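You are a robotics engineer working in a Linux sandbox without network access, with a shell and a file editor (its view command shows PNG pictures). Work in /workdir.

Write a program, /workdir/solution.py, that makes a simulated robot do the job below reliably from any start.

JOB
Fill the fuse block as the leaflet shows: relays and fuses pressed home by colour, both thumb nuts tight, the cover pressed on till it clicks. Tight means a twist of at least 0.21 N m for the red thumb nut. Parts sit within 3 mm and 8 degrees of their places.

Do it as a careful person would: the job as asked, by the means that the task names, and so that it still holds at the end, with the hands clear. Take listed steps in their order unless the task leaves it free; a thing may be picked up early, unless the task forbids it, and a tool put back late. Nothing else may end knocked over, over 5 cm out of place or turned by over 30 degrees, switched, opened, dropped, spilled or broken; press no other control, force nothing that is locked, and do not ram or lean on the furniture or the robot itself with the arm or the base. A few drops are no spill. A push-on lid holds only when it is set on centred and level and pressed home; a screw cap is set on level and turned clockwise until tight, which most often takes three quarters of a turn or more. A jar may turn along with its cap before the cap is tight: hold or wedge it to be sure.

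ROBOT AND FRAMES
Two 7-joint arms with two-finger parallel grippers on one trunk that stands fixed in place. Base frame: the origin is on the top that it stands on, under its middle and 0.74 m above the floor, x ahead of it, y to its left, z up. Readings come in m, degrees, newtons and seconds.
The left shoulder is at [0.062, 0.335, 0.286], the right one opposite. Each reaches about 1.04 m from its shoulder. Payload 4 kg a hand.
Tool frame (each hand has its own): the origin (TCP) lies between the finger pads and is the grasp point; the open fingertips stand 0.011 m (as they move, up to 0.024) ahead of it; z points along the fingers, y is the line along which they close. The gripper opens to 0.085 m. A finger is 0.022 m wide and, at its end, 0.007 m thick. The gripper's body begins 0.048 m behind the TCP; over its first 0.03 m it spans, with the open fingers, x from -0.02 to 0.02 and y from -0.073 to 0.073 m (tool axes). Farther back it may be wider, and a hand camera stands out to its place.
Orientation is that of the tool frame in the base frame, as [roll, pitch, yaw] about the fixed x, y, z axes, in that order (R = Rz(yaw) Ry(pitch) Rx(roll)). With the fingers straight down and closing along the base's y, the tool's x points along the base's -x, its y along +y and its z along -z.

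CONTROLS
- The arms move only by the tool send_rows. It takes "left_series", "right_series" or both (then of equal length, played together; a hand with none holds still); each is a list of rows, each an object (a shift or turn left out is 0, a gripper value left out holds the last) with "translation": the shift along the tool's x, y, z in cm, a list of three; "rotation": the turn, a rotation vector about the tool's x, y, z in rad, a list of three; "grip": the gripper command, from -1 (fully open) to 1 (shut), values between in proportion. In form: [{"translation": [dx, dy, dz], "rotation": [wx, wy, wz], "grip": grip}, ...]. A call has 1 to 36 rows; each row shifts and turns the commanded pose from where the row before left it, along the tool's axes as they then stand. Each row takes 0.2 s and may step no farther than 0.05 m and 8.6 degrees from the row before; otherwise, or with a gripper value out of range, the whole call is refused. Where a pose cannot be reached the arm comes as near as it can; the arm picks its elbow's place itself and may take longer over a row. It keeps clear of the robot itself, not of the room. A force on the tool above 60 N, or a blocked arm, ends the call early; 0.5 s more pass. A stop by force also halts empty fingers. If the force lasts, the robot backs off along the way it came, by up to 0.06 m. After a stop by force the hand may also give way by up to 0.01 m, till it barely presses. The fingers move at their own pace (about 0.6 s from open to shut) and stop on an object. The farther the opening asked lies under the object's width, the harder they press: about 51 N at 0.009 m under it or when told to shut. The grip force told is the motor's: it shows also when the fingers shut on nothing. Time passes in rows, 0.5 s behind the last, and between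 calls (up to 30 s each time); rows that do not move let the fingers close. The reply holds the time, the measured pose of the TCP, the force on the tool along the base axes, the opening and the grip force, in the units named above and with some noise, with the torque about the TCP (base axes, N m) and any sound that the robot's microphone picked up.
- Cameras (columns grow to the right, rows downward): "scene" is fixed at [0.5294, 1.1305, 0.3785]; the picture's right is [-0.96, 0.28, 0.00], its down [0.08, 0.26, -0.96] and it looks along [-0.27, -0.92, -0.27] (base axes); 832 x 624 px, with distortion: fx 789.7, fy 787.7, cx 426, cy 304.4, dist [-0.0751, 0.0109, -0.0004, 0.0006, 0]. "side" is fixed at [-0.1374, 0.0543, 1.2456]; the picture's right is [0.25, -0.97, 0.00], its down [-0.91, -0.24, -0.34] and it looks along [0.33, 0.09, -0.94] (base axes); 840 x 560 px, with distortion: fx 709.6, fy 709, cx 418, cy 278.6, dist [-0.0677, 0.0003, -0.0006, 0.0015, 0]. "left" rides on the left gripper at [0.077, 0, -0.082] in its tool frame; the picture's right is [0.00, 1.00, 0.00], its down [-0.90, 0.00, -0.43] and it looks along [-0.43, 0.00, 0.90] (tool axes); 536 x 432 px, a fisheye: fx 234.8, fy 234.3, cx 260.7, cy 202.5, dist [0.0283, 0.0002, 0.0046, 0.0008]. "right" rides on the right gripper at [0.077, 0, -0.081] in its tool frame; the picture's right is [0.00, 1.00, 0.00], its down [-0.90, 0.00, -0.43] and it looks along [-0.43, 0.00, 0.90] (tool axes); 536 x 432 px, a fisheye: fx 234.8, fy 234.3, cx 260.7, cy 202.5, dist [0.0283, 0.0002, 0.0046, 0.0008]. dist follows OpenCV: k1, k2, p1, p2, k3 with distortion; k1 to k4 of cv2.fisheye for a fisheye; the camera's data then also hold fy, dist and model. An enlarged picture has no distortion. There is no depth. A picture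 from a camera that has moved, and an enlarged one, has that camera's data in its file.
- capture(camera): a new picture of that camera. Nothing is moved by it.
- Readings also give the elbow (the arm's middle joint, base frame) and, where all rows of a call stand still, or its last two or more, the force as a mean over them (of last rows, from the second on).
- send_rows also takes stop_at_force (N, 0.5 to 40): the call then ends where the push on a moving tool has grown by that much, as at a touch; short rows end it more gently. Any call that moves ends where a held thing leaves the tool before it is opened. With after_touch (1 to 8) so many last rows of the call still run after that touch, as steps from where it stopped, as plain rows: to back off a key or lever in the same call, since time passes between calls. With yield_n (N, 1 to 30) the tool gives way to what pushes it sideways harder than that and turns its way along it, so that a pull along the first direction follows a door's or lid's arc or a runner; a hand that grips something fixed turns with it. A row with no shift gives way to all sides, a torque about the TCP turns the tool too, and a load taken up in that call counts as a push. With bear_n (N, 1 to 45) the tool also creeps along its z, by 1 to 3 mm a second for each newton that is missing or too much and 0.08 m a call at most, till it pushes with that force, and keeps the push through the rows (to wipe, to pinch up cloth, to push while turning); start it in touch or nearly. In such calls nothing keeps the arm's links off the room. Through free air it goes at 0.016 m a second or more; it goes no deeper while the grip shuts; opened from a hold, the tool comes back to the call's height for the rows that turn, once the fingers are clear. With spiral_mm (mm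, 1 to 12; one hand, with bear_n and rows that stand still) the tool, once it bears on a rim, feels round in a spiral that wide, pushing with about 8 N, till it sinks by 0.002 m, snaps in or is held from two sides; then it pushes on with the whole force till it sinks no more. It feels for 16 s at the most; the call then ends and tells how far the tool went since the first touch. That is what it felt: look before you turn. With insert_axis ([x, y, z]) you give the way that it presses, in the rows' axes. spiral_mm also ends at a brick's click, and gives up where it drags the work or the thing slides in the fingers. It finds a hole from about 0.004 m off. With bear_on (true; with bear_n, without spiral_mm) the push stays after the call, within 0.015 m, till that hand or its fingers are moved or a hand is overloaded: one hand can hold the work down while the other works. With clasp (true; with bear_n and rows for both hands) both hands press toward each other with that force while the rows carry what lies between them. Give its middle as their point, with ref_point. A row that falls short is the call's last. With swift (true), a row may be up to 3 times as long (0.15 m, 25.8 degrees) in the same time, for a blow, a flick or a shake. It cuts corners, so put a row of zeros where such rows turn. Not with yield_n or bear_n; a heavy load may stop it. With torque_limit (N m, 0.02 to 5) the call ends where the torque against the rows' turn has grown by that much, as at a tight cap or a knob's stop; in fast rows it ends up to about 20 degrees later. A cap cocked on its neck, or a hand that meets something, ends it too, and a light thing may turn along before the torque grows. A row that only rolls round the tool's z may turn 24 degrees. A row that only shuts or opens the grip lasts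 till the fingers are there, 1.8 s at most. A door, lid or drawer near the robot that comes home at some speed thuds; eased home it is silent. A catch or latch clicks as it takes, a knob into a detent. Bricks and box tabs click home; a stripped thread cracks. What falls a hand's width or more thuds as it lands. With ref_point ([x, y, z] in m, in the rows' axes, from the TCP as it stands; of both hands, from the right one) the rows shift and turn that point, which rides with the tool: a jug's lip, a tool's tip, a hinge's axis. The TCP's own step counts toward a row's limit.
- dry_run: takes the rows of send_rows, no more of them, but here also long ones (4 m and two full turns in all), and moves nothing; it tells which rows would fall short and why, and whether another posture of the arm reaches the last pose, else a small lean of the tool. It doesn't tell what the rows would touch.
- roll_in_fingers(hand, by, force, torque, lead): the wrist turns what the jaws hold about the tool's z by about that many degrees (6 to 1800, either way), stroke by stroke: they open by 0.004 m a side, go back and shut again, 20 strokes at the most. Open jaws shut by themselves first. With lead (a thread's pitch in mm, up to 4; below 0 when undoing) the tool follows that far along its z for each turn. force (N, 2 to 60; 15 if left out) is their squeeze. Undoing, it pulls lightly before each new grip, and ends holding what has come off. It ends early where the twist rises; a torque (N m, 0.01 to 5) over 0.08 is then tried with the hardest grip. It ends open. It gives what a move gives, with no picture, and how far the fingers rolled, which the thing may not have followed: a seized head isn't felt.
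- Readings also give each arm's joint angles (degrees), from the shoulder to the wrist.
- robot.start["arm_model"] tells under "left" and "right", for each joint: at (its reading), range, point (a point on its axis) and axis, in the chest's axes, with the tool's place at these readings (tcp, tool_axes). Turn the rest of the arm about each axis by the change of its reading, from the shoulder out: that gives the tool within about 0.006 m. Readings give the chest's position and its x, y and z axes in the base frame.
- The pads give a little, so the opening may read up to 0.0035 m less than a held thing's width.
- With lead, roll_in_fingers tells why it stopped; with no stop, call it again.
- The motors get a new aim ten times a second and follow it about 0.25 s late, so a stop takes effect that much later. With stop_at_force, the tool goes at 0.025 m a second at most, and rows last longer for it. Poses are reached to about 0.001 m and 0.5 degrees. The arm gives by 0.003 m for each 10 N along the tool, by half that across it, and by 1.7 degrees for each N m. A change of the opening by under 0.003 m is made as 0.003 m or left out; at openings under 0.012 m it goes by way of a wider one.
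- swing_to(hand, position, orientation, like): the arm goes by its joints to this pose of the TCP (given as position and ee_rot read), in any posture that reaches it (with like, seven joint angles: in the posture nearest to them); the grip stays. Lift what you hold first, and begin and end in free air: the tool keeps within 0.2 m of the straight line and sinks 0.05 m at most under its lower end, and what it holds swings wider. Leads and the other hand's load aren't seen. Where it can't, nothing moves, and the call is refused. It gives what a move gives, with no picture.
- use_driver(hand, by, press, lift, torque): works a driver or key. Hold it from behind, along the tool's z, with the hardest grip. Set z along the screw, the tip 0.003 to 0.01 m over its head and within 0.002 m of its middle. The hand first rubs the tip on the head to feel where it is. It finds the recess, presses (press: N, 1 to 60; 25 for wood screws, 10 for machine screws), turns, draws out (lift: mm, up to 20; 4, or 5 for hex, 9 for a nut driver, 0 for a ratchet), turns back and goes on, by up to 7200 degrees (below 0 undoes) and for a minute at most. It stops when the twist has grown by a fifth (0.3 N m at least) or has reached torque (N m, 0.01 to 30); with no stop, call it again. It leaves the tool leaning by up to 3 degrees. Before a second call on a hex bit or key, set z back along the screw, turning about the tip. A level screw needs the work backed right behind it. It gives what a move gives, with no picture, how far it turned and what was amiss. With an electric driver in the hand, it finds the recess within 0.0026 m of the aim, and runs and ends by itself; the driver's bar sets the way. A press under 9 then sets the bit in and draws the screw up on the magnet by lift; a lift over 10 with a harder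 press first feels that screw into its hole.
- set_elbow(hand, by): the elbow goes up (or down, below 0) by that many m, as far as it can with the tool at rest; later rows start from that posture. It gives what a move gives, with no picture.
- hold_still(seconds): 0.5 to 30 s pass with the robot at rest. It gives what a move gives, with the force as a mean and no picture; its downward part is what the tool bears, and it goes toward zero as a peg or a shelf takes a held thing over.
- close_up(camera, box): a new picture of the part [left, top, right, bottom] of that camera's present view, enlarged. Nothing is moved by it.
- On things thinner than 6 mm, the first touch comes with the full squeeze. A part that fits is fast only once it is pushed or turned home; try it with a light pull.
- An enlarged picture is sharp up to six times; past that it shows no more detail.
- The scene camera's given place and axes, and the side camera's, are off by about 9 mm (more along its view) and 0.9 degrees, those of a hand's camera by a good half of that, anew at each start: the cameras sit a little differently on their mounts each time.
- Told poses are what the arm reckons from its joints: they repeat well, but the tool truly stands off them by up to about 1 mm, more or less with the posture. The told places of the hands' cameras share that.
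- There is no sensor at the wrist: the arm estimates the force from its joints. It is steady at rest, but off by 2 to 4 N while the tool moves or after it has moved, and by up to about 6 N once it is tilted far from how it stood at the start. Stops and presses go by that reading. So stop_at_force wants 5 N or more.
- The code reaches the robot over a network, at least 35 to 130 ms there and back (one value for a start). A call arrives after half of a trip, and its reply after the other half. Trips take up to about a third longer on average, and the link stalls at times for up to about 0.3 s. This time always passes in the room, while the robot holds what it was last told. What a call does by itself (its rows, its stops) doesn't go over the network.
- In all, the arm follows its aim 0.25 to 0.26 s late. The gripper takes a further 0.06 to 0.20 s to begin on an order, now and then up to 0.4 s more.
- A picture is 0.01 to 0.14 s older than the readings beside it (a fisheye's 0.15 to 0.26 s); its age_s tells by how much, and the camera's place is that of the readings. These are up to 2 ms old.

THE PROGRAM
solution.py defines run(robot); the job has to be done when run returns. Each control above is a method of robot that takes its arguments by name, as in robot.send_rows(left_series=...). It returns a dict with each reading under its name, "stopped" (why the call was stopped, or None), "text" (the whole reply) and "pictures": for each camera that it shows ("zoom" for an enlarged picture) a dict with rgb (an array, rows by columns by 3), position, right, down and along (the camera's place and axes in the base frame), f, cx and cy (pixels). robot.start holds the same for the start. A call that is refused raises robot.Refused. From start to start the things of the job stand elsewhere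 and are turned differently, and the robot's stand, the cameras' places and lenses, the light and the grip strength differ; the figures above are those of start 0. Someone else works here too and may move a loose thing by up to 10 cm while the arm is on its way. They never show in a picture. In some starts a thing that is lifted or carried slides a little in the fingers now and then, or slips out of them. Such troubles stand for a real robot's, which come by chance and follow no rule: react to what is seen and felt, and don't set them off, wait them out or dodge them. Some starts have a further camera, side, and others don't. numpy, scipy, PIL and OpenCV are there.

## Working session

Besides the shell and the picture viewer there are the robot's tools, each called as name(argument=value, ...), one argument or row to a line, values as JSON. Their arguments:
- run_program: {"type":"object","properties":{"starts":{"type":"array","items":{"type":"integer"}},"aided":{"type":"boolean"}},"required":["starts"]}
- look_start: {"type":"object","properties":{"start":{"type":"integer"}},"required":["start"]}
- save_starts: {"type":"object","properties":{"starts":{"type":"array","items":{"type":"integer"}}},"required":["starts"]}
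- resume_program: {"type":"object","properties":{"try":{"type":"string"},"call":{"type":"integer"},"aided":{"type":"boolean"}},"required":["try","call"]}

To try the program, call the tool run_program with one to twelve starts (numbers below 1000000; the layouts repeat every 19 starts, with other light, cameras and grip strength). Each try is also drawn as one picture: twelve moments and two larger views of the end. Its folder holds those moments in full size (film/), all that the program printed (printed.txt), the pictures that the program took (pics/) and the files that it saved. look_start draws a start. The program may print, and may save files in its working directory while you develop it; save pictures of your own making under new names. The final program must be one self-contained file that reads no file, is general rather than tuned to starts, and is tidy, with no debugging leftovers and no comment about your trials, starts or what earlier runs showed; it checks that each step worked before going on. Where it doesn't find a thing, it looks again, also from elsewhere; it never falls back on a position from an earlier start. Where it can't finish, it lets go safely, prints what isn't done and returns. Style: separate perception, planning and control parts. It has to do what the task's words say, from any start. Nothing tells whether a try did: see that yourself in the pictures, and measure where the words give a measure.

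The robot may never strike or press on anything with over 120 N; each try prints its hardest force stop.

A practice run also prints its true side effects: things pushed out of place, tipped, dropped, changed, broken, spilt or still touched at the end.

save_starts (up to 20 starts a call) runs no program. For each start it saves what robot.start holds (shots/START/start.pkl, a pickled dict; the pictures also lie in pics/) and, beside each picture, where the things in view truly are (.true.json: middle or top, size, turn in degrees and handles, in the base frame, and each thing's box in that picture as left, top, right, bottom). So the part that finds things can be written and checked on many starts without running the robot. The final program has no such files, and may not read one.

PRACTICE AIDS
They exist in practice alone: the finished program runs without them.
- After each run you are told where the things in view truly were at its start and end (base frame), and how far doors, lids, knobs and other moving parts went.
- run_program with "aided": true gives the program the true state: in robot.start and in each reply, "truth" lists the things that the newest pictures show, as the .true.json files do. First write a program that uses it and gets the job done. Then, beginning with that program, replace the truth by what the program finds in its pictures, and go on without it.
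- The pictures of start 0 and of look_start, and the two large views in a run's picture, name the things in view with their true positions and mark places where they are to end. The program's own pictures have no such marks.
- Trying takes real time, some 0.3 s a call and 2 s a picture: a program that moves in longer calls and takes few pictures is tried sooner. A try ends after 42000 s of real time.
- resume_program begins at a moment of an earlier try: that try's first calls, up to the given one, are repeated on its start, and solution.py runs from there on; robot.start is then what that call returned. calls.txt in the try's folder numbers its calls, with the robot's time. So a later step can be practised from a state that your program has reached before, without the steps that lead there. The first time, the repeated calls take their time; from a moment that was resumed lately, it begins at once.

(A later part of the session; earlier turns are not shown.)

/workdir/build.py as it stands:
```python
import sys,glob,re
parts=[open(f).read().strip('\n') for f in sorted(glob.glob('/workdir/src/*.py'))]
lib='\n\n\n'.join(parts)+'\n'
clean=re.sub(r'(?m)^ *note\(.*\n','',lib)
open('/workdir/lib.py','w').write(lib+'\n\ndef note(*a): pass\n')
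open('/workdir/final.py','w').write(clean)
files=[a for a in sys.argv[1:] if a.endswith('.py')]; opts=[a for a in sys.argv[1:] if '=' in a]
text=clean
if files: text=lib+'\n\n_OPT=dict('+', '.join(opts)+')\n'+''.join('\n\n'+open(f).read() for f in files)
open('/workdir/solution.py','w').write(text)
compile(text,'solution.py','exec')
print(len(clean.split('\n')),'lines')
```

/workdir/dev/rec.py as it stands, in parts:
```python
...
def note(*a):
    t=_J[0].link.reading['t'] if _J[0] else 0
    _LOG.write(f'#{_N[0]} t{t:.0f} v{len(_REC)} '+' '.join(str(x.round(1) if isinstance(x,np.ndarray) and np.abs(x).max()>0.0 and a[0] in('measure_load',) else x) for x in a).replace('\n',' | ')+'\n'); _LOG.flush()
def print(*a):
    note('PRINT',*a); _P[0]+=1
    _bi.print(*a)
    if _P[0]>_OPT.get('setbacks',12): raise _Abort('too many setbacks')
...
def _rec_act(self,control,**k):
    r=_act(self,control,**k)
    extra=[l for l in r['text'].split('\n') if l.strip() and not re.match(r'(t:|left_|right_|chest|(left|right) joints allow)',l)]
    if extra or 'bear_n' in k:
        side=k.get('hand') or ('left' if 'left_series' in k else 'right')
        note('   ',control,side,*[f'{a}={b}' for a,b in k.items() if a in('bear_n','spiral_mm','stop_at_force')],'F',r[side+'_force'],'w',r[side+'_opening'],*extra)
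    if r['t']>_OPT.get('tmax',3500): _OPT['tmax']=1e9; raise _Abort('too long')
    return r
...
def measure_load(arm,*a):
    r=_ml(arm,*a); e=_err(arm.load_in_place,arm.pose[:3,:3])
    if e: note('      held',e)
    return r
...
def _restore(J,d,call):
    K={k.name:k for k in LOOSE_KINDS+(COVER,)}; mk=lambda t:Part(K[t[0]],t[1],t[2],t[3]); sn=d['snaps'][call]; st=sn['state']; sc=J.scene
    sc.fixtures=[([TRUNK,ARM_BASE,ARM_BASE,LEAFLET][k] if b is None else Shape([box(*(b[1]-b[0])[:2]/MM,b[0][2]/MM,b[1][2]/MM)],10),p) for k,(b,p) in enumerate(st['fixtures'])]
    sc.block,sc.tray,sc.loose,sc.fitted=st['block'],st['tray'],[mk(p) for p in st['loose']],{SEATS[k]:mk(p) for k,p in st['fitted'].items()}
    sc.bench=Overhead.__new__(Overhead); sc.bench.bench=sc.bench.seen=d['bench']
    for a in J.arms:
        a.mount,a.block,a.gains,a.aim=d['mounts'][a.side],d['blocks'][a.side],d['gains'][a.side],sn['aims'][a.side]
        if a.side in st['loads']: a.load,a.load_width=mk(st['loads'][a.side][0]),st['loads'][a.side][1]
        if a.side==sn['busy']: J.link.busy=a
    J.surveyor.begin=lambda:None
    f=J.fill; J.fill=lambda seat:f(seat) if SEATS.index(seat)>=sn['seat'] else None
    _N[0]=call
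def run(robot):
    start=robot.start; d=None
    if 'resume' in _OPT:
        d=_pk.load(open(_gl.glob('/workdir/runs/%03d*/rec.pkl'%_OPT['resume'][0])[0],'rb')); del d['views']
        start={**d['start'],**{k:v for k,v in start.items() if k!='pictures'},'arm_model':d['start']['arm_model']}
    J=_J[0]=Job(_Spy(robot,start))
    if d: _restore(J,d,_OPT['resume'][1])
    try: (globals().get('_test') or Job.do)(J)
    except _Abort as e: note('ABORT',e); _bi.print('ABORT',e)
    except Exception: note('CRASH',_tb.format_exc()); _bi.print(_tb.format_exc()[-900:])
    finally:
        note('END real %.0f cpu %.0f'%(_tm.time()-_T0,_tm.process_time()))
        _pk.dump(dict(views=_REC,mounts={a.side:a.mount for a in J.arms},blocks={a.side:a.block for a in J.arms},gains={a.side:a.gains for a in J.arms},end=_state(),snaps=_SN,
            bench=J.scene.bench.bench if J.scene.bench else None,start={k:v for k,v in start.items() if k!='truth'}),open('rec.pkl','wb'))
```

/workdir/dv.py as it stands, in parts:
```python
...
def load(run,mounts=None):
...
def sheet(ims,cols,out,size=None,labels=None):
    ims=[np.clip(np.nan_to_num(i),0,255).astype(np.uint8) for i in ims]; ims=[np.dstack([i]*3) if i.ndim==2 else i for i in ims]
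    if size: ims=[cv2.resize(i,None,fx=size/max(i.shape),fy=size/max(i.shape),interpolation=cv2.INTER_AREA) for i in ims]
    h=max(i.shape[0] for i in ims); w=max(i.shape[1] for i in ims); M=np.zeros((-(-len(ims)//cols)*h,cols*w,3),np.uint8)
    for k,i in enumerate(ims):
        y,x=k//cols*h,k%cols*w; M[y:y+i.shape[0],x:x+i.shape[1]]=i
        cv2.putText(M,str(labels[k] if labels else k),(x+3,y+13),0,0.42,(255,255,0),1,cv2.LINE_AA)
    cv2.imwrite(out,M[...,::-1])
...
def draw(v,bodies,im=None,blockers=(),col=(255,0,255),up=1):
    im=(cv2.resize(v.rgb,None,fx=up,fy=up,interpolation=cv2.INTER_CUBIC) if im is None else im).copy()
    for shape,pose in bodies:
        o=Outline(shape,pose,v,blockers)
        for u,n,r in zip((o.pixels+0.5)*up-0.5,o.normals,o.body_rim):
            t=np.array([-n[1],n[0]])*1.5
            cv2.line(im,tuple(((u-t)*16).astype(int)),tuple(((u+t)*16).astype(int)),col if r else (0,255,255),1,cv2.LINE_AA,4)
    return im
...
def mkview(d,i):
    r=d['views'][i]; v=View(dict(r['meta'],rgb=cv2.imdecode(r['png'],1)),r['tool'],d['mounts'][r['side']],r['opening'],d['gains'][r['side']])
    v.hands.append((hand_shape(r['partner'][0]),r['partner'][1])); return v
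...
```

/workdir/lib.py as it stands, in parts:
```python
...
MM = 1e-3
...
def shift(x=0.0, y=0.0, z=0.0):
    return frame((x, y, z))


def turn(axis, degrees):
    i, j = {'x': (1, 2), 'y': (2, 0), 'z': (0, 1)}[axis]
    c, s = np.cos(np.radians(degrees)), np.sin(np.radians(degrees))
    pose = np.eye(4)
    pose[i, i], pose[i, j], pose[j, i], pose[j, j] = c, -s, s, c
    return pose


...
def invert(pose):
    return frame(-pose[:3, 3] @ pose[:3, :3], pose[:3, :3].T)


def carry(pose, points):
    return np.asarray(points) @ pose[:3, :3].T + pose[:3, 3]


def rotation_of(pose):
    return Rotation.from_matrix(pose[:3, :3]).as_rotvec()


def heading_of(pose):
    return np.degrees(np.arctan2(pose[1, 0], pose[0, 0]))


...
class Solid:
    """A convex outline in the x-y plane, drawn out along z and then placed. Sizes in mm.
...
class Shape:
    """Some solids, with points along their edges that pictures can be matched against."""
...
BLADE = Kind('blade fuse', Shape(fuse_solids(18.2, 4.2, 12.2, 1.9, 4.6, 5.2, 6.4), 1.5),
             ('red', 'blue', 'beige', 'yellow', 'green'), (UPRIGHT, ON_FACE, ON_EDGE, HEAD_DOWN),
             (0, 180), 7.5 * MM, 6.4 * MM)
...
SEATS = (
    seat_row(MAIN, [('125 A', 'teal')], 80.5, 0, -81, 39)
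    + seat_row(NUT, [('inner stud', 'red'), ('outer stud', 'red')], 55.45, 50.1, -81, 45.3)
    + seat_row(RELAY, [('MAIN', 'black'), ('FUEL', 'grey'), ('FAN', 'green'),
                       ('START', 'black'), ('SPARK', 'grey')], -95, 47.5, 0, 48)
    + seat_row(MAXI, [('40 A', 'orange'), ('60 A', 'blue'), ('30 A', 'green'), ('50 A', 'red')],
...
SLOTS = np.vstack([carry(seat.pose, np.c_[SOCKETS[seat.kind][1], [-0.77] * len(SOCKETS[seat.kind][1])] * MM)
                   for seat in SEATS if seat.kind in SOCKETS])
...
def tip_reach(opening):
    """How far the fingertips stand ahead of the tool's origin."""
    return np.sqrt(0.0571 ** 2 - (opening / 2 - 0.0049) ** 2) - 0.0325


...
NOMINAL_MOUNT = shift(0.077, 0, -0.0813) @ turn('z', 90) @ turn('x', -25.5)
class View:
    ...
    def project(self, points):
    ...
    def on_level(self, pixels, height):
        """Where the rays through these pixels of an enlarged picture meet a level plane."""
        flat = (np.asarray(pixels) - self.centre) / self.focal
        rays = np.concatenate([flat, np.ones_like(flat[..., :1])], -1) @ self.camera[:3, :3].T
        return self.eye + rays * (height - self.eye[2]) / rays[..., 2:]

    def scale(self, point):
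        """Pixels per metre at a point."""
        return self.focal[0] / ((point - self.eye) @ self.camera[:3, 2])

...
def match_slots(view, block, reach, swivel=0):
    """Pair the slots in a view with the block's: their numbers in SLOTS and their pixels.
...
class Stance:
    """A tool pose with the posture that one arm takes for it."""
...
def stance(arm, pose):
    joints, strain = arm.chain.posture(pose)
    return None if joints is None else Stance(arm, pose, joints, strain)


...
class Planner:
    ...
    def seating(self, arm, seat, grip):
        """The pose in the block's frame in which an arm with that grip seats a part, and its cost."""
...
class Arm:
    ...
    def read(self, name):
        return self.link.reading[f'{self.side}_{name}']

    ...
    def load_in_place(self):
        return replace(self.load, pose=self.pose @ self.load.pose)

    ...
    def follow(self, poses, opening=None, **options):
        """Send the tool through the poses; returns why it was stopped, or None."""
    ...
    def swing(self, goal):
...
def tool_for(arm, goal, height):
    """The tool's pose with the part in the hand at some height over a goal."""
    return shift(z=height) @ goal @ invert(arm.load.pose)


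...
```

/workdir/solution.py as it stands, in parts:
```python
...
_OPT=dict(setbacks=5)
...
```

```bash
cd /workdir; ./lg 015 170 'snapshot|bear_n=10'
```

```text
#30 t66 v10 calibrate left True [0.359 0.19 ] -90.19 
#43 t93 v14 calibrate right True [0.358 0.19 ] -89.99 
#64 t125 v21 begin 19 [] cpu 13.8
#64 t125 v21 pick_for == teal main fuse (125 A): left fit at [ 0.385 -0.222  0.029] q0.87 up 1.00 lean 1 gripcost 0.0 
#76 t150 v23 shut left w 16.8 for 16.5
#80 t157 v24 measure_load left 1 moved [-0.2 -0.1 -0.1] ang 0.6 q 0.83
#80 t157 v24       held err [ 0.8 -0.3 -0.9] tilt 1/1
#80 t157 v24 line_up 125 A left lean 0 block [ 0.1 -1.9  0. ]
#83 t162 v24 pushed 10 h 1.4 [ 0.1 -0.6]
#86 t166 v25 look_at teal main fuse off [ 0.2 -0.2  0.6] ang 0.6 q 0.92
#86 t166 v25 pick_for == red thumb nut (inner stud): left fit at [ 0.345 -0.269  0.027] q0.92 up 1.00 lean 0 gripcost 0.0 
#95 t178 v27 shut left w 28.0 for 27.6
#99 t186 v28 measure_load left 1 moved [-0.  -0.1  0.7] ang 0.6 q 0.87
#99 t186 v28 line_up inner stud left lean 0 block [ 0.2 -0.9  0. ]
#102 t190 v28 pushed 10 h 7.5 [ 0.1 -0.2]
#103 t255 v28     roll_in_fingers left F [-0.7, 0.3, 0.3] w 0.0416 fingers rolled: 960.0 strokes: 6
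#105 t329 v28     roll_in_fingers left F [-1.5, 1.6, 0.2] w 0.0416 fingers rolled: 900.0 strokes: 6
#107 t368 v28     roll_in_fingers left F [-1.2, 0.7, 0.8] w 0.042 fingers rolled: 270.0 strokes: 4 stopped: the twist at the wrist rose to the torque asked for
#111 t372 v29 look_at red thumb nut off [-0.3  0.1 -0.1] ang 1.4 q 0.89
#111 t372 v29 pick_for == red thumb nut (outer stud): left fit at [ 0.182 -0.266  0.009] q0.87 up 1.00 lean 1 gripcost 0.0 
#120 t384 v31 shut left w 27.2 for 27.6
#124 t391 v32 measure_load left 1 moved [ 0.1 -0.1  0.5] ang 0.2 q 0.85
#124 t391 v32 line_up outer stud left lean 0 block None
#127 t396 v32 pushed 10 h 15.2 [0.  0.3]
#128 t399 v32     send_rows left bear_n=12 spiral_mm=4 F [-1.2, -0.2, 0.7] w 0.0272 the left tool went since the first touch: [0.0004, -0.0023, -0.0076] stopped in row 10
#129 t400 v32 pushed 12 h 7.6 [ 0.4 -2.1]
#130 t463 v32     roll_in_fingers left F [-1.3, 0.0, 0.2] w 0.0412 fingers rolled: 940.0 strokes: 6
#132 t536 v32     roll_in_fingers left F [-0.2, -0.3, 0.2] w 0.0412 fingers rolled: 900.0 strokes: 6
#134 t575 v32     roll_in_fingers left F [-0.3, -1.1, 0.2] w 0.0412 fingers rolled: 311.0 strokes: 4 stopped: the twist at the wrist rose to the torque asked for
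#138 t579 v33 look_at red thumb nut off [-0.2 -1.1  0.4] ang 2.6 q 0.87
#138 t579 v33 pick_for == black relay (MAIN): left fit at [ 0.427 -0.134  0.031] q0.92 up 1.00 lean 1 gripcost 0.0 
#147 t592 v35 shut left w 28.0 for 27.8
#152 t600 v36 measure_load left 1 moved [-0.4  0.2  1.6] ang 0.2 q 0.86
#152 t600 v36       held err [-0.1  0.4  1.4] tilt 1/0
#152 t600 v36 line_up MAIN left lean 0 block [0.2 0.6 0. ]
#159 t614 v38 measure_load left 2 moved [ 1.7  0.3 -1.7] ang 0.8 q 0.77
#159 t614 v38       held err [1.  0.8 0.3] tilt 46/45
#162 t621 v39 measure_load left 1 moved [-0.6  0.   0.6] ang 0.4 q 0.81
#162 t621 v39       held err [0.1 0.3 0.9] tilt 0/0
#162 t621 v39 line_up MAIN left lean 1 block [ 0.2  0.6 -0. ]
#165 t625 v39 pushed 10 h 5.2 [-0.4 -0.5]
#166 t628 v39     send_rows left bear_n=30 F [-6.9, 3.2, 28.8] w 0.028 heard: snap
#167 t629 v39 pushed 30 h -0.5 [-0.3 -0.2]
#170 t632 v40 look_at black relay off [ 0.2  0.5 -1.2] ang 0.4 q 0.92
#170 t632 v40 pick_for == grey relay (FUEL): left fit at [ 0.419 -0.039  0.03 ] q0.77 up 1.00 lean 0 gripcost 0.0 
#181 t648 v42 shut left w 28.0 for 27.8
#185 t655 v43 measure_load left 1 moved [-0.8  0.   1.1] ang 3.7 q 0.82
#185 t655 v43       held err [0.1 0.1 1.5] tilt 2/3
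#185 t655 v43 line_up FUEL left lean 0 block [ 0.5  0.  -0. ]
#188 t659 v43 pushed 10 h 5.6 [0.2 0.4]
#189 t662 v43     send_rows left bear_n=30 F [-5.4, 2.2, 27.5] w 0.028 heard: snap
#190 t663 v43 pushed 30 h -0.6 [0.1 0.4]
#193 t666 v44 look_at grey relay off [0.1 0.8 0. ] ang 3.0 q 0.93
#193 t666 v44 pick_for == green relay (FAN): left fit at [ 0.432 -0.183  0.03 ] q0.91 up 1.00 lean 2 gripcost 0.0 
#203 t680 v46 shut left w 28.0 for 27.8
#207 t687 v47 measure_load left 1 moved [-0.6  0.   0.9] ang 2.0 q 0.83
#207 t687 v47       held err [ 0.1 -0.3  1.2] tilt 3/2
#207 t687 v47 line_up FAN left lean 0 block [ 0.7 -1.  -0. ]
#210 t692 v47 pushed 10 h 6.5 [0.5 1.5]
#211 t694 v47     send_rows left bear_n=30 F [-5.4, 3.2, 29.7] w 0.028 heard: snap
#212 t695 v47 pushed 30 h -1.0 [0.2 1.5]
#215 t698 v48 look_at green relay off [0.1 0.8 1.1] ang 1.1 q 0.89
#215 t698 v48 pick_for == black relay (START): left fit at [ 0.436 -0.231  0.03 ] q0.92 up 1.00 lean 2 gripcost 0.0 
#225 t712 v50 shut left w 28.0 for 27.8
#229 t720 v51 measure_load left 1 moved [-0.6  0.1  1.3] ang 2.5 q 0.82
#229 t720 v51       held err [-1.  -0.3  1.1] tilt 3/2
#229 t720 v51 line_up START left lean 0 block [ 0.8 -0.7 -0. ]
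#232 t725 v51 pushed 10 h 6.2 [0.3 0.8]
#233 t728 v51     send_rows left bear_n=30 F [-6.4, 3.2, 25.7] w 0.028 heard: snap
#234 t729 v51 pushed 30 h -1.2 [-0.1  0.7]
#237 t732 v52 look_at black relay off [-0.   0.7 -0.6] ang 0.4 q 0.93
#237 t732 v52 pick_for == grey relay (SPARK): left fit at [ 0.424 -0.087  0.03 ] q0.82 up 1.00 lean 1 gripcost 0.0 
#246 t743 v54 shut left w 28.4 for 27.8
#250 t749 v55 measure_load left 1 moved [-0.9 -0.   0.8] ang 2.3 q 0.80
#250 t749 v55       held err [ 0.1 -0.6  1.4] tilt 2/2
#250 t749 v55 line_up SPARK left lean 0 block [ 1.  -1.7 -0. ]
#253 t754 v55 pushed 10 h 6.3 [0.5 0. ]
#254 t756 v55     send_rows left bear_n=30 F [-6.5, 5.1, 28.4] w 0.028 heard: snap
#255 t757 v55 pushed 30 h -0.2 [0.6 0.2]
#258 t760 v56 look_at grey relay off [ 0.1  0.5 -0.1] ang 3.0 q 0.94
#258 t760 v56 pick_for == orange maxi fuse (40 A): right fit at [ 0.369 -0.124  0.029] q0.89 up 1.00 lean 1 gripcost 0.0 
#268 t775 v58 shut right w 8.8 for 8.9
#274 t789 v59 measure_load right 1 moved [-0.5 -0.5 -0.1] ang 2.0 q 0.72
#274 t789 v59       held err [ 1.7 -0.9 -0.4] tilt 1/2
#274 t789 v59 line_up 40 A right lean 0 block [-0.3  1.9  0. ]
#277 t793 v59 pushed 10 h 6.1 [-0.1  1.2]
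#278 t796 v59     send_rows right bear_n=30 F [-5.4, -13.1, 30.7] w 0.0088 heard: snap
#279 t797 v59 pushed 30 h 0.9 [-0.1  0.9]
#282 t800 v60 look_at orange maxi fuse off [ 0.3 -0.  -1. ] ang 0.8 q 0.95
#282 t800 v60 pick_for == blue maxi fuse (60 A): right fit at [ 0.362 -0.04   0.029] q0.84 up 1.00 lean 1 gripcost 0.0 
#291 t813 v62 shut right w 8.8 for 8.9
#296 t821 v63 measure_load right 1 moved [ 0.  -0.3  0.4] ang 0.7 q 0.72
#296 t821 v63       held err [ 1.9 -0.2  0.7] tilt 1/1
#296 t821 v63 line_up 60 A right lean 0 block [0.  1.7 0. ]
#299 t826 v63 pushed 10 h 6.1 [-0.5  0.9]
#300 t828 v63     send_rows right bear_n=30 F [-4.7, -12.9, 29.8] w 0.0088 heard: snap
#301 t829 v63 pushed 30 h -0.3 [-0.3  0.7]
#304 t833 v64 look_at blue maxi fuse off [ 0.1  0.  -0.8] ang 0.6 q 0.91
#304 t833 v64 pick_for == green maxi fuse (30 A): right fit at [ 0.372 -0.166  0.029] q0.79 up 1.00 lean 1 gripcost 0.0 
#313 t849 v66 shut right w 8.8 for 8.9
#318 t857 v67 measure_load right 1 moved [-0.3 -0.1  0.1] ang 0.3 q 0.73
#318 t857 v67       held err [ 1.3 -0.3  0.8] tilt 1/0
#318 t857 v67 line_up 30 A right lean 0 block [-0.2 -0.9  0. ]
#321 t861 v67 pushed 10 h 5.7 [0.  0.1]
#322 t864 v67     send_rows right bear_n=30 F [-4.7, -9.0, 30.7] w 0.0088 heard: snap
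#323 t865 v67 pushed 30 h -0.3 [0.1 0.5]
#326 t868 v68 look_at green maxi fuse off [ 0.  -0.  -0.1] ang 1.2 q 0.86
#326 t868 v68 pick_for == red maxi fuse (50 A): right fit at [ 0.364 -0.084  0.029] q0.86 up 1.00 lean 2 gripcost 0.0 
#335 t880 v70 shut right w 8.8 for 8.9
#340 t887 v71 measure_load right 1 moved [-0.8  0.3 -0.6] ang 0.6 q 0.81
#340 t887 v71       held err [ 1.4  0.6 -0. ] tilt 2/0
#340 t887 v71 line_up 50 A right lean 0 block [-0.2 -1.4  0. ]
#343 t892 v71 pushed 10 h 6.4 [-0.1 -0.5]
#344 t894 v71     send_rows right bear_n=30 F [-3.8, -6.3, 29.8] w 0.0088 heard: snap
#345 t895 v71 pushed 30 h 0.9 [-0.3  0.2]
#348 t899 v72 look_at red maxi fuse off [ 0.1  0.1 -0.4] ang 0.6 q 0.89
#348 t899 v72 pick_for == red blade fuse (10 A): left move at [ 0.086 -0.049  0.003] q0.83 up 0.01 lean 15 gripcost 2.5 
#360 t925 v74 shut left w 18.4 for 19.1
#361 t927 v74 resting_place [ 0.21  -0.02   0.003] 
#368 t942 v75 pick_for == red blade fuse (10 A): left pass at [ 0.21  -0.02   0.003] q0.95 up 0.01 lean 0 gripcost 1.4 
#377 t954 v77 shut left w 18.4 for 18.2
#384 t975 v79 measure_load left 2 moved [-0.6 -0.1  0.3] ang 2.7 q 0.84
#384 t975 v79       held err [ 0.3 -0.4  0.3] tilt 43/43
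#387 t977 v81 measure_load left 2 moved [ 0.5  0.1 -0.5] ang 1.7 q 0.84
#387 t977 v81       held err [ 0.7 -0.3 -0.4] tilt 43/44
#390 t981 v81 shut right w 5.2 for 5.1
#397 t998 v82 measure_load right 1 moved [-0.   0.3 -0. ] ang 0.4 q 0.77
#397 t998 v82       held err [ 0.4 -0.4  1.6] tilt 1/0
#397 t998 v82 line_up 10 A right lean 0 block None
#400 t1002 v82 pushed 10 h 5.1 [0.  1.1]
#401 t1005 v82     send_rows right bear_n=30 F [-2.6, -11.7, 30.2] w 0.0052
#402 t1006 v82 pushed 30 h 3.7 [0.8 2.2]
#403 t1008 v82     send_rows right bear_n=45 F [-6.3, -19.0, 43.8] w 0.0052
#404 t1009 v82 pushed 45 h -0.5 [0.1 4.2]
#407 t1012 v83 look_at red blade fuse off [-0.1  0.1 -0.2] ang 0.5 q 0.90
#413 t1020 v83     send_rows right bear_n=45 F [2.4, 0.5, 2.7] w 0.0 stops so far: 1, the hardest at 112 N stopped in row 7 (right hand): the force on the tool passed its
#414 t1021 v83     swing_to right F [0.5, 0.2, -0.9] w 0.0 stops so far: 1, the hardest at 112 N
#415 t1023 v83     send_rows right F [0.3, 1.2, 0.5] w 0.0 stops so far: 1, the hardest at 112 N
#416 t1025 v83     send_rows right F [0.3, 1.1, 0.5] w 0.0168 stops so far: 1, the hardest at 112 N
#417 t1026 v83     send_rows right F [0.4, 1.2, 0.6] w 0.0168 stops so far: 1, the hardest at 112 N
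#418 t1026 v84 look_at red blade fuse off [-0.7  0.   5.4] ang 0.4 q 0.51
#418 t1026 v84 PRINT red blade fuse (10 A): the red blade fuse is not home
#418 t1026 v84 pick_for == red blade fuse (10 A): right move at [0.263 0.298 0.055] q0.98 up 1.00 lean 0 gripcost 0.0 
#419 t1028 v84     send_rows right F [0.4, 1.2, 0.5] w 0.0128 stops so far: 1, the hardest at 112 N
#420 t1028 v84     swing_to right F [1.6, 0.5, -0.3] w 0.0128 stops so far: 1, the hardest at 112 N
#421 t1029 v84     send_rows right F [1.6, 0.6, -0.2] w 0.0128 stops so far: 1, the hardest at 112 N
#423 t1032 v85     send_rows right F [0.5, -0.9, 0.7] w 0.0128 stops so far: 1, the hardest at 112 N
#425 t1033 v86     send_rows right F [-0.3, 1.1, 1.6] w 0.0128 stops so far: 1, the hardest at 112 N
#426 t1035 v86     send_rows right stop_at_force=14 F [0.0, 1.2, 0.6] w 0.0128 stops so far: 1, the hardest at 112 N
#427 t1036 v86     send_rows right F [0.0, 1.3, 0.6] w 0.0 stops so far: 1, the hardest at 112 N
#427 t1036 v86 shut right w 0.0 for 5.9
#428 t1037 v86     send_rows right F [0.0, 1.2, 0.6] w 0.014 stops so far: 1, the hardest at 112 N
#429 t1039 v86     send_rows right F [0.5, 1.6, 0.6] w 0.014 stops so far: 1, the hardest at 112 N
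#429 t1039 v86 PRINT red blade fuse (10 A): the right hand did not get hold of the red blade fuse
#429 t1039 v86 PRINT red blade fuse (10 A): no grip is free on the red blade fuse
#429 t1039 v86 PRINT red blade fuse (10 A): no grip is free on the red blade fuse
#429 t1039 v86 PRINT red blade fuse (10 A): no grip is free on the red blade fuse
#429 t1039 v86 PRINT red blade fuse (10 A): no grip is free on the red blade fuse
#429 t1039 v86 ABORT too many setbacks
#429 t1039 v86 END real 670 cpu 54
```

```bash
cd /workdir && ./py - <<'E'
from dv import *
d=pickle.load(open('runs/015_start21/rec.pkl','rb'))
ims=[]
for i in (82,83,84):
    v=mkview(d,i) if i<len(d['views']) else None
for i in (81,82,83):
    v=mkview(d,i); r=d['views'][i]; seat=[s for s in SEATS if s.kind is BLADE][0]
    pose=d['blocks']['right']@seat.pose
    im=draw(v,[(BLADE.shape,pose)] if i>81 else []); 
    for u in v.project(carry(d['blocks']['right'],SLOTS)): cv2.circle(im,tuple(np.int32(u.round())),2,(255,0,0),-1)
    ims.append(im); print(i,r['tag'],r['tool'][:3,3]/MM,heading_of(r['tool']),r['joints'],[ (t['centre'],t['tilt'],t['yaw']) for t in r['truth'] if t['name']=='red blade fuse'])
sheet(ims,3,'/tmp/v.png')
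E
grep -A1 "#413" runs/015*/log.txt | cut -c1-600
```

```text
81 line_up [263.3 298.3  93.5] 89.99999999999999 [72.  59.4 -0.1 48.6  0.2 72.1 17.9] [([0.264, 0.298, 0.066], 1, 90.0)]
82 look_at [263.1 302.1 145.8] 90.0 [72.  56.6 -0.8 44.7  1.1 77.8 17.3] [([0.263, 0.3, 0.051], 2, 90.0)]
83 look_at [278.2 299.6 146.1] 89.49999999999999 [71.7 56.3 -0.4 45.4  2.8 76.7 16.9] [([0.278, 0.272, 0.041], 118, 121.0)]
#413 t1020 v83     send_rows right bear_n=45 F [2.4, 0.5, 2.7] w 0.0 stops so far: 1, the hardest at 112 N stopped in row 7 (right hand): the force on the tool passed its limit at 112 N (the readings are from after the stop); the commanded pose is now the measured one
#414 t1021 v83     swing_to right F [0.5, 0.2, -0.9] w 0.0 stops so far: 1, the hardest at 112 N
```

View /tmp/v.png

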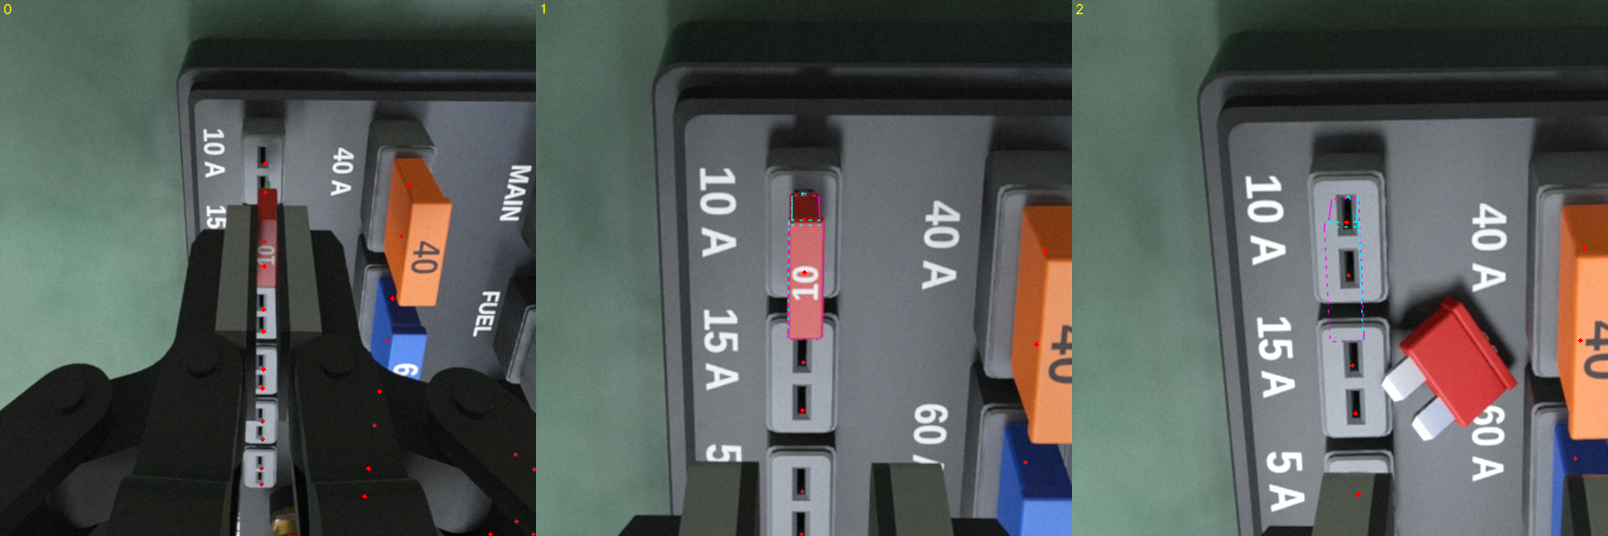

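```bash
cd /workdir && cat > dev/ba.py <<'E'
from dv import *
import sys
d=pickle.load(open(glob.glob(f'runs/{sys.argv[1]}*/rec.pkl')[0],'rb'))
for side in('left','right'):
    S=[]
    for i,r in enumerate(d['views']):
        if r['side']==side and r['tag'].split('/')[-1] in('calibrate','line_up','look_at'):
            v=mkview(d,i); sl,px=match_slots(v,d['blocks'][side],4*MM)
            if len(sl)>=3: S.append((i,r,v,sl,px))
    B=d['blocks'][side]; print(side,'mount',(invert(NOMINAL_MOUNT)@d['mounts'][side])[:3,3]/MM,np.degrees(rotation_of(invert(NOMINAL_MOUNT)@d['mounts'][side])),'block',B[:2,3]/MM)
    for i,r,v,sl,px in S:
        P=carry(B,SLOTS[sl])
        def f(x): return (v.project(P+x*MM)-px).ravel()
        x=least_squares(f,np.zeros(3),loss='soft_l1').x
        o=np.array([v.on_level(p,q[2]) for p,q in zip(px,P)])-P
        print(i,r['tag'][-9:],len(sl),'tool',(r['tool'][:3,3]/MM).round(),'yaw %.0f lean %.0f'%(heading_of(r['tool']),np.degrees(np.arccos(-r['tool'][2,2]))),'level off',(np.median(o,0)[:2]/MM).round(1),'3d',x.round(1),'rms %.2f'%np.sqrt(np.mean(f(x)**2)))
E
./py dev/ba.py 015
```

```text
left mount [ 1.47  1.95 -1.  ] [-0.21  0.16 -0.01] block [358.51 189.95]
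6 calibrate 40 tool [290. 136. 190.] yaw 31 lean 18 level off [-0.3 -0.2] 3d [-0.1 -0.4  0.7] rms 0.21
7 calibrate 40 tool [353. 176. 165.] yaw 119 lean 18 level off [-0.2  0.4] 3d [-0.1  0.4  0.3] rms 0.17
8 calibrate 40 tool [316. 196. 172.] yaw -60 lean 0 level off [ 0.2 -0.1] 3d [ 0.3 -0.3  0.5] rms 0.15
9 calibrate 40 tool [384. 233. 185.] yaw -150 lean 0 level off [0.2 0. ] 3d [0.2 0.  0.3] rms 0.17
23 line_up 4 tool [277. 110.  96.] yaw -90 lean 0 level off [ 0.1 -1.9] 3d [ 0.1 -1.6 -0.2] rms 0.02
27 line_up 5 tool [278. 135. 107.] yaw -30 lean 0 level off [ 0.3 -0.9] 3d [ 0.2 -0.9 -0. ] rms 0.10
35 line_up 6 tool [359. 284. 106.] yaw -90 lean 0 level off [0.2 0.6] 3d [0.2 0.6 0. ] rms 0.22
38 line_up 5 tool [359. 286. 105.] yaw -90 lean 1 level off [0.2 0.6] 3d [ 0.2  0.7 -0.1] rms 0.23
42 line_up 8 tool [359. 238. 105.] yaw -90 lean 0 level off [0.5 0. ] 3d [ 0.4  0.2 -0.3] rms 1.07
46 line_up 10 tool [358. 191. 105.] yaw -90 lean 0 level off [ 0.7 -0.5] 3d [ 0.7 -0.3 -0.2] rms 1.53
50 line_up 4 tool [358. 142. 105.] yaw -90 lean 0 level off [ 0.8 -0.6] 3d [ 0.9 -0.7  0.2] rms 0.07
54 line_up 4 tool [359.  96. 104.] yaw -90 lean 0 level off [ 1.  -1.3] 3d [ 1.  -2.8  2.7] rms 1.88
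right mount [-1.51 -6.71  1.56] [ 0.12 -0.17 -0.48] block [358.38 190.03]
10 calibrate 40 tool [279. 128. 185.] yaw 60 lean 0 level off [-0.  -0.1] 3d [ 0.  -0.1  0. ] rms 0.18
11 calibrate 40 tool [384. 156. 185.] yaw 150 lean nan level off [-0.1  0. ] 3d [-0.1  0.1 -0.1] rms 0.13
12 calibrate 40 tool [384. 234. 185.] yaw -150 lean 0 level off [0.1 0. ] 3d [ 0.1  0.  -0. ] rms 0.16
13 calibrate 31 tool [240. 181. 184.] yaw -55 lean 36 level off [ 0. -0.] 3d [-0.  -0.1  0.1] rms 0.23
58 line_up 12 tool [300. 292. 108.] yaw 90 lean 0 level off [-0.2  2. ] 3d [-0.3  1.3 -0.8] rms 0.33
59 look_at 8 tool [300. 296. 154.] yaw 90 lean 1 level off [0.1 1.8] 3d [-0.   1.4 -0.6] rms 0.91
62 line_up 12 tool [300. 254. 108.] yaw 90 lean 0 level off [0.1 1.9] 3d [-0.1  1.1 -1.1] rms 1.45
63 look_at 9 tool [300. 256. 154.] yaw 90 lean 1 level off [-0.   1.5] 3d [-0.1  1.1 -0.7] rms 1.12
66 line_up 10 tool [300. 214. 108.] yaw -90 lean 0 level off [-0.2 -0.9] 3d [-0.2 -0.8 -0.1] rms 1.08
67 look_at 6 tool [300. 214. 153.] yaw -90 lean 0 level off [-0.4 -0.7] 3d [-0.5 -0.3 -0.8] rms 1.87
70 line_up 7 tool [300. 176. 108.] yaw -90 lean 0 level off [-0.2 -1.3] 3d [-0.3 -0.9 -0.6] rms 0.33
71 look_at 7 tool [300. 174. 153.] yaw -90 lean 1 level off [-0.1 -1.3] 3d [-0.2 -0.8 -0.8] rms 0.74
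82 look_at 3 tool [263. 302. 146.] yaw 90 lean 1 level off [-0.3  1.8] 3d [-0.3  0.1 -2.6] rms 0.24
83 look_at 4 tool [278. 300. 146.] yaw 89 lean 3 level off [0.1 1.4] 3d [ 0.   1.1 -0.6] rms 0.07/workdir/dev/ba.py:16: RuntimeWarning: invalid value encountered in arccos
  print(i,r['tag'][-9:],len(sl),'tool',(r['tool'][:3,3]/MM).round(),'yaw %.0f lean %.0f'%(heading_of(r['tool']),np.degrees(np.arccos(-r['tool'][2,2]))),'level off',(np.median(o,0)[:2]/MM).round(1),'3d',x.round(1),'rms %.2f'%np.sqrt(np.mean(f(x)**2)))
```

```bash
cd /workdir && cat >> dv.py <<'E'
def pads(opening,th=6.5,dg=0.0):
    gap=opening/2/MM+dg; tip=tip_reach(opening)/MM; out=[]
    arc=[(7+4*np.sin(a),tip-4+4*np.cos(a)) for a in np.radians([90,60,30,0])]
    outline=[(11,tip-37.5)]+arc+[(-x,z) for x,z in arc[::-1]]+[(-11,tip-37.5)]
    for side in (turn('z',0),turn('z',180)):
        out.append(Solid(outline,-gap-th,-gap,place=side@turn('x',90)))
    return Shape(out,1.0)
E
./py - <<'E'
from dv import *
ims=[]
for run,ids in (('014',(475,482,471)),('015',(76,80,57))):
    d=pickle.load(open(glob.glob(f'runs/{run}*/rec.pkl')[0],'rb'))
    for s in ('left','right'): print(run,s,(invert(NOMINAL_MOUNT)@d['mounts'][s])[:3,3]/MM,np.degrees(rotation_of(invert(NOMINAL_MOUNT)@d['mounts'][s])),d['blocks'][s][:2,3]/MM)
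    for i in ids:
        v=mkview(d,i); r=d['views'][i]; v.hands=[]
        u=v.project(carry(r['tool'],[0.008,0,0.018])); im=draw(v,[(pads(r['opening']),r['tool'])],up=1.0)
        ims.append(im[216:]); print(i,r['side'],r['opening'],v.scale(r['tool'][:3,3])*MM)
sheet(ims,3,'/tmp/v.png')
E
```

```text
014 left [ 1.28  2.08 -1.02] [-0.16  0.22 -0.07] [358.53 190.07]
014 right [-1.45 -6.65  1.66] [ 0.12 -0.29 -0.27] [358.41 189.92]
475 left 0.0132 12.509383739870586
482 right 0.0132 12.451502689259016
471 right 0.0264 12.630935657646337
015 left [ 1.47  1.95 -1.  ] [-0.21  0.16 -0.01] [358.51 189.95]
015 right [-1.51 -6.71  1.56] [ 0.12 -0.17 -0.48] [358.38 190.03]
76 left 0.0272 12.556744187194274
80 right 0.0144 12.455282237370728
57 right 0.0164 10.89157842742753
```

View /tmp/v.png

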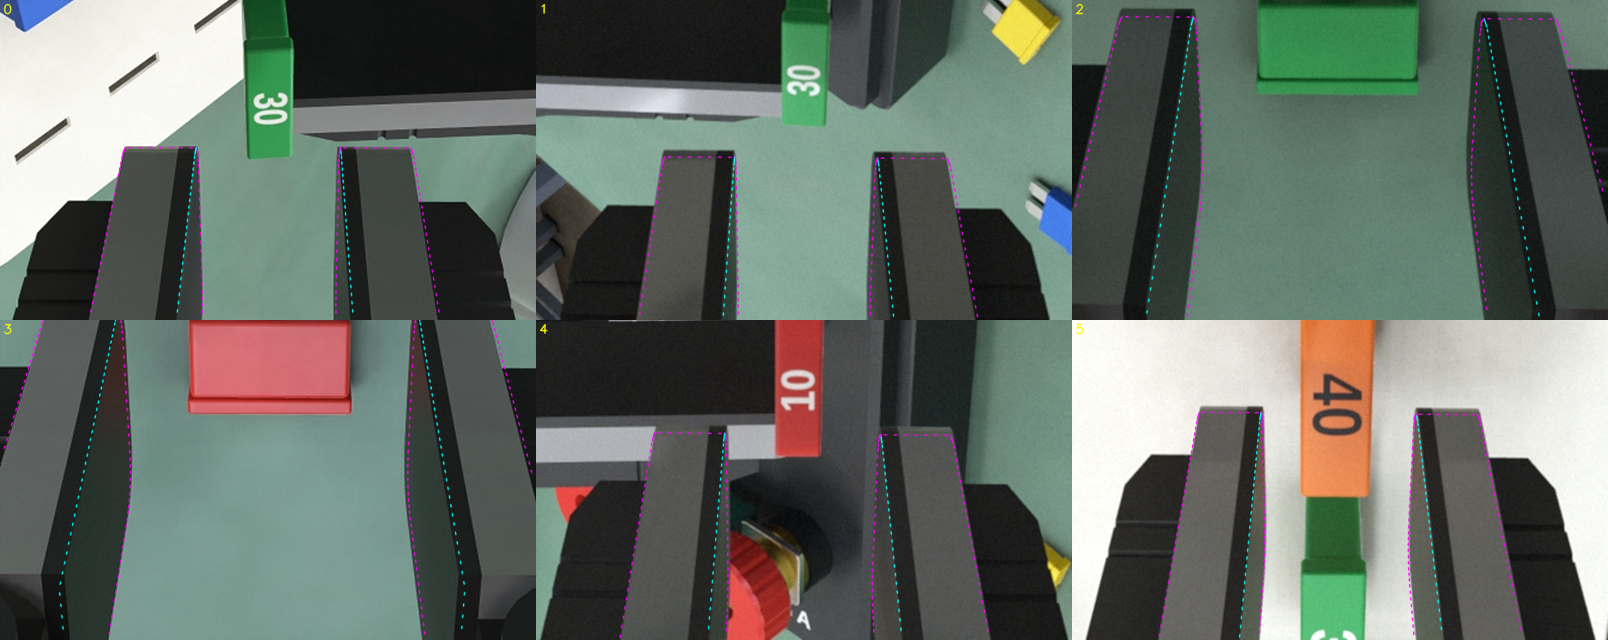

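```bash
cd /workdir && ./py - <<'E'
s=open('dev/rec.py').read()
s=s.replace("""sn=d['snaps'][call]; st=sn['state']""","""sn=d['snaps'].get(call) or dict(state=d['_st'],aims={a.side:a.pose for a in J.arms},busy='left',seat=0); st=sn['state']""")
s=s.replace("""'rb')); del d['views']""","""'rb'))
        if len(_OPT['resume'])>2: d['_st']=d['views'][_OPT['resume'][2]]['state']
        del d['views']""")
s=s.replace("(left|right) joints allow)","(left|right) joints allow|stops so far)")
open('dev/rec.py','w').write(s)
E
cat > dev/t_blade.py <<'E'
def _test(J):
    arm=J.arms[1]; seat=[s for s in SEATS if s.kind is BLADE][0]
    pose,_=J.planner.seating(arm,seat,arm.load_grip); goal=arm.block@pose
    def at(dx,dy,h): return shift(dx*MM,dy*MM,0)@tool_for(arm,goal,h*MM)
    def rep(tag):
        d=(arm.load_in_place.pose-goal)[:3,3]/MM
        note('R',tag,'at',d.round(2),'tilt',np.degrees(rotation_of(arm.pose@invert(at(0,0,0)))).round(2),'F',arm.read('force'),arm.link.reading.get('right_mean force'),arm.read('wrist_torque'))
    arm.swing(stance(arm,at(0,0,12)))
    for dx,dy in [(0,y) for y in (-2.5,-1.8,-1.2,-0.6,0,0.6,1.2,1.8,2.5,3.2)]+[(x,0) for x in (-1.5,-1,-0.5,0.5,1,1.5)]:
        arm.swing(Stance(arm,at(dx,dy,10),arm.joints,0)); arm.follow([at(dx,dy,8.5)]*3); rep(f'{dx},{dy} free')
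        arm.follow([arm.aim]*9,bear_n=5); rep(f'{dx},{dy} bear')
        arm.swing(Stance(arm,arm.pose,arm.joints,0)); arm.follow([shift(z=4*MM)@arm.aim,shift(z=7*MM)@arm.aim])
    measure_load(arm,[arm])
E
python build.py dev/rec.py dev/t_blade.py 'resume=(15,397,81)'; sed -n 395,399p runs/015*/calls.txt
```

```text
2370 lines
395 995.6 s swing_to
396 997.9 s send_rows
397 997.9 s close_up
398 999.4 s send_rows
399 1001.7 s send_rows
```

resume_program(
  try="015_start21",
  call=397,
  aided=true,
)

```text
start 21: the program ran to its end; ended at 1096 s after 82 calls; force stops 0; side effects: fb blade1 is still touched; picture: runs/016_start21/film.png
truly, at the start (base frame, m): main fuse middle [0.385, -0.223, 0.028], turned -85.0 degrees; black plug-in relay middle [0.428, -0.135, 0.025], turned -85.0 degrees; grey plug-in relay middle [0.419, -0.04, 0.025], turned -85.0 degrees; green plug-in relay middle [0.432, -0.183, 0.025], turned -85.0 degrees; black plug-in relay middle [0.436, -0.231, 0.025], turned -85.0 degrees; grey plug-in relay middle [0.424, -0.088, 0.025], turned -85.0 degrees; orange maxi fuse middle [0.368, -0.124, 0.023], turned -85.0 degrees; blue maxi fuse middle [0.361, -0.041, 0.023], turned -85.0 degrees; green maxi fuse middle [0.372, -0.166, 0.023], turned -85.0 degrees; red maxi fuse middle [0.365, -0.083, 0.023], turned -85.0 degrees; red blade fuse middle [0.09, -0.051, 0.002], turned -125.0 degrees; blue blade fuse middle [0.367, 0.04, 0.002], turned -41.0 degrees; beige blade fuse middle [0.318, -0.186, 0.021], turned -85.0 degrees; yellow blade fuse middle [0.277, 0.037, 0.002], turned -16.0 degrees; blue blade fuse middle [0.121, -0.101, 0.002], turned 174.0 degrees; green blade fuse middle [0.128, 0.075, 0.002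], turned -57.0 degrees
truly, at the end (base frame, m): main fuse middle [0.277, 0.108, 0.045], turned -90.0 degrees; black plug-in relay middle [0.359, 0.286, 0.055], turned -90.0 degrees; grey plug-in relay middle [0.359, 0.238, 0.056], turned -90.0 degrees; green plug-in relay middle [0.359, 0.19, 0.055], turned -90.0 degrees; black plug-in relay middle [0.359, 0.142, 0.055], turned -90.0 degrees; grey plug-in relay middle [0.359, 0.094, 0.056], turned -90.0 degrees; orange maxi fuse middle [0.3, 0.293, 0.055], turned -90.0 degrees; blue maxi fuse middle [0.3, 0.254, 0.054], turned -90.0 degrees; green maxi fuse middle [0.3, 0.215, 0.054], turned -90.0 degrees; red maxi fuse middle [0.3, 0.176, 0.054], turned -90.0 degrees; red blade fuse middle [0.264, 0.298, 0.06], turned 90.0 degrees; blue blade fuse middle [0.367, 0.04, 0.002], turned -41.0 degrees; beige blade fuse middle [0.318, -0.186, 0.021], turned -85.0 degrees; yellow blade fuse middle [0.277, 0.037, 0.002], turned -16.0 degrees; blue blade fuse middle [0.121, -0.101, 0.002], turned 174.0 degrees; green blade fuse middle [0.128, 0.075, 0.002], turned -57.0 degrees
```

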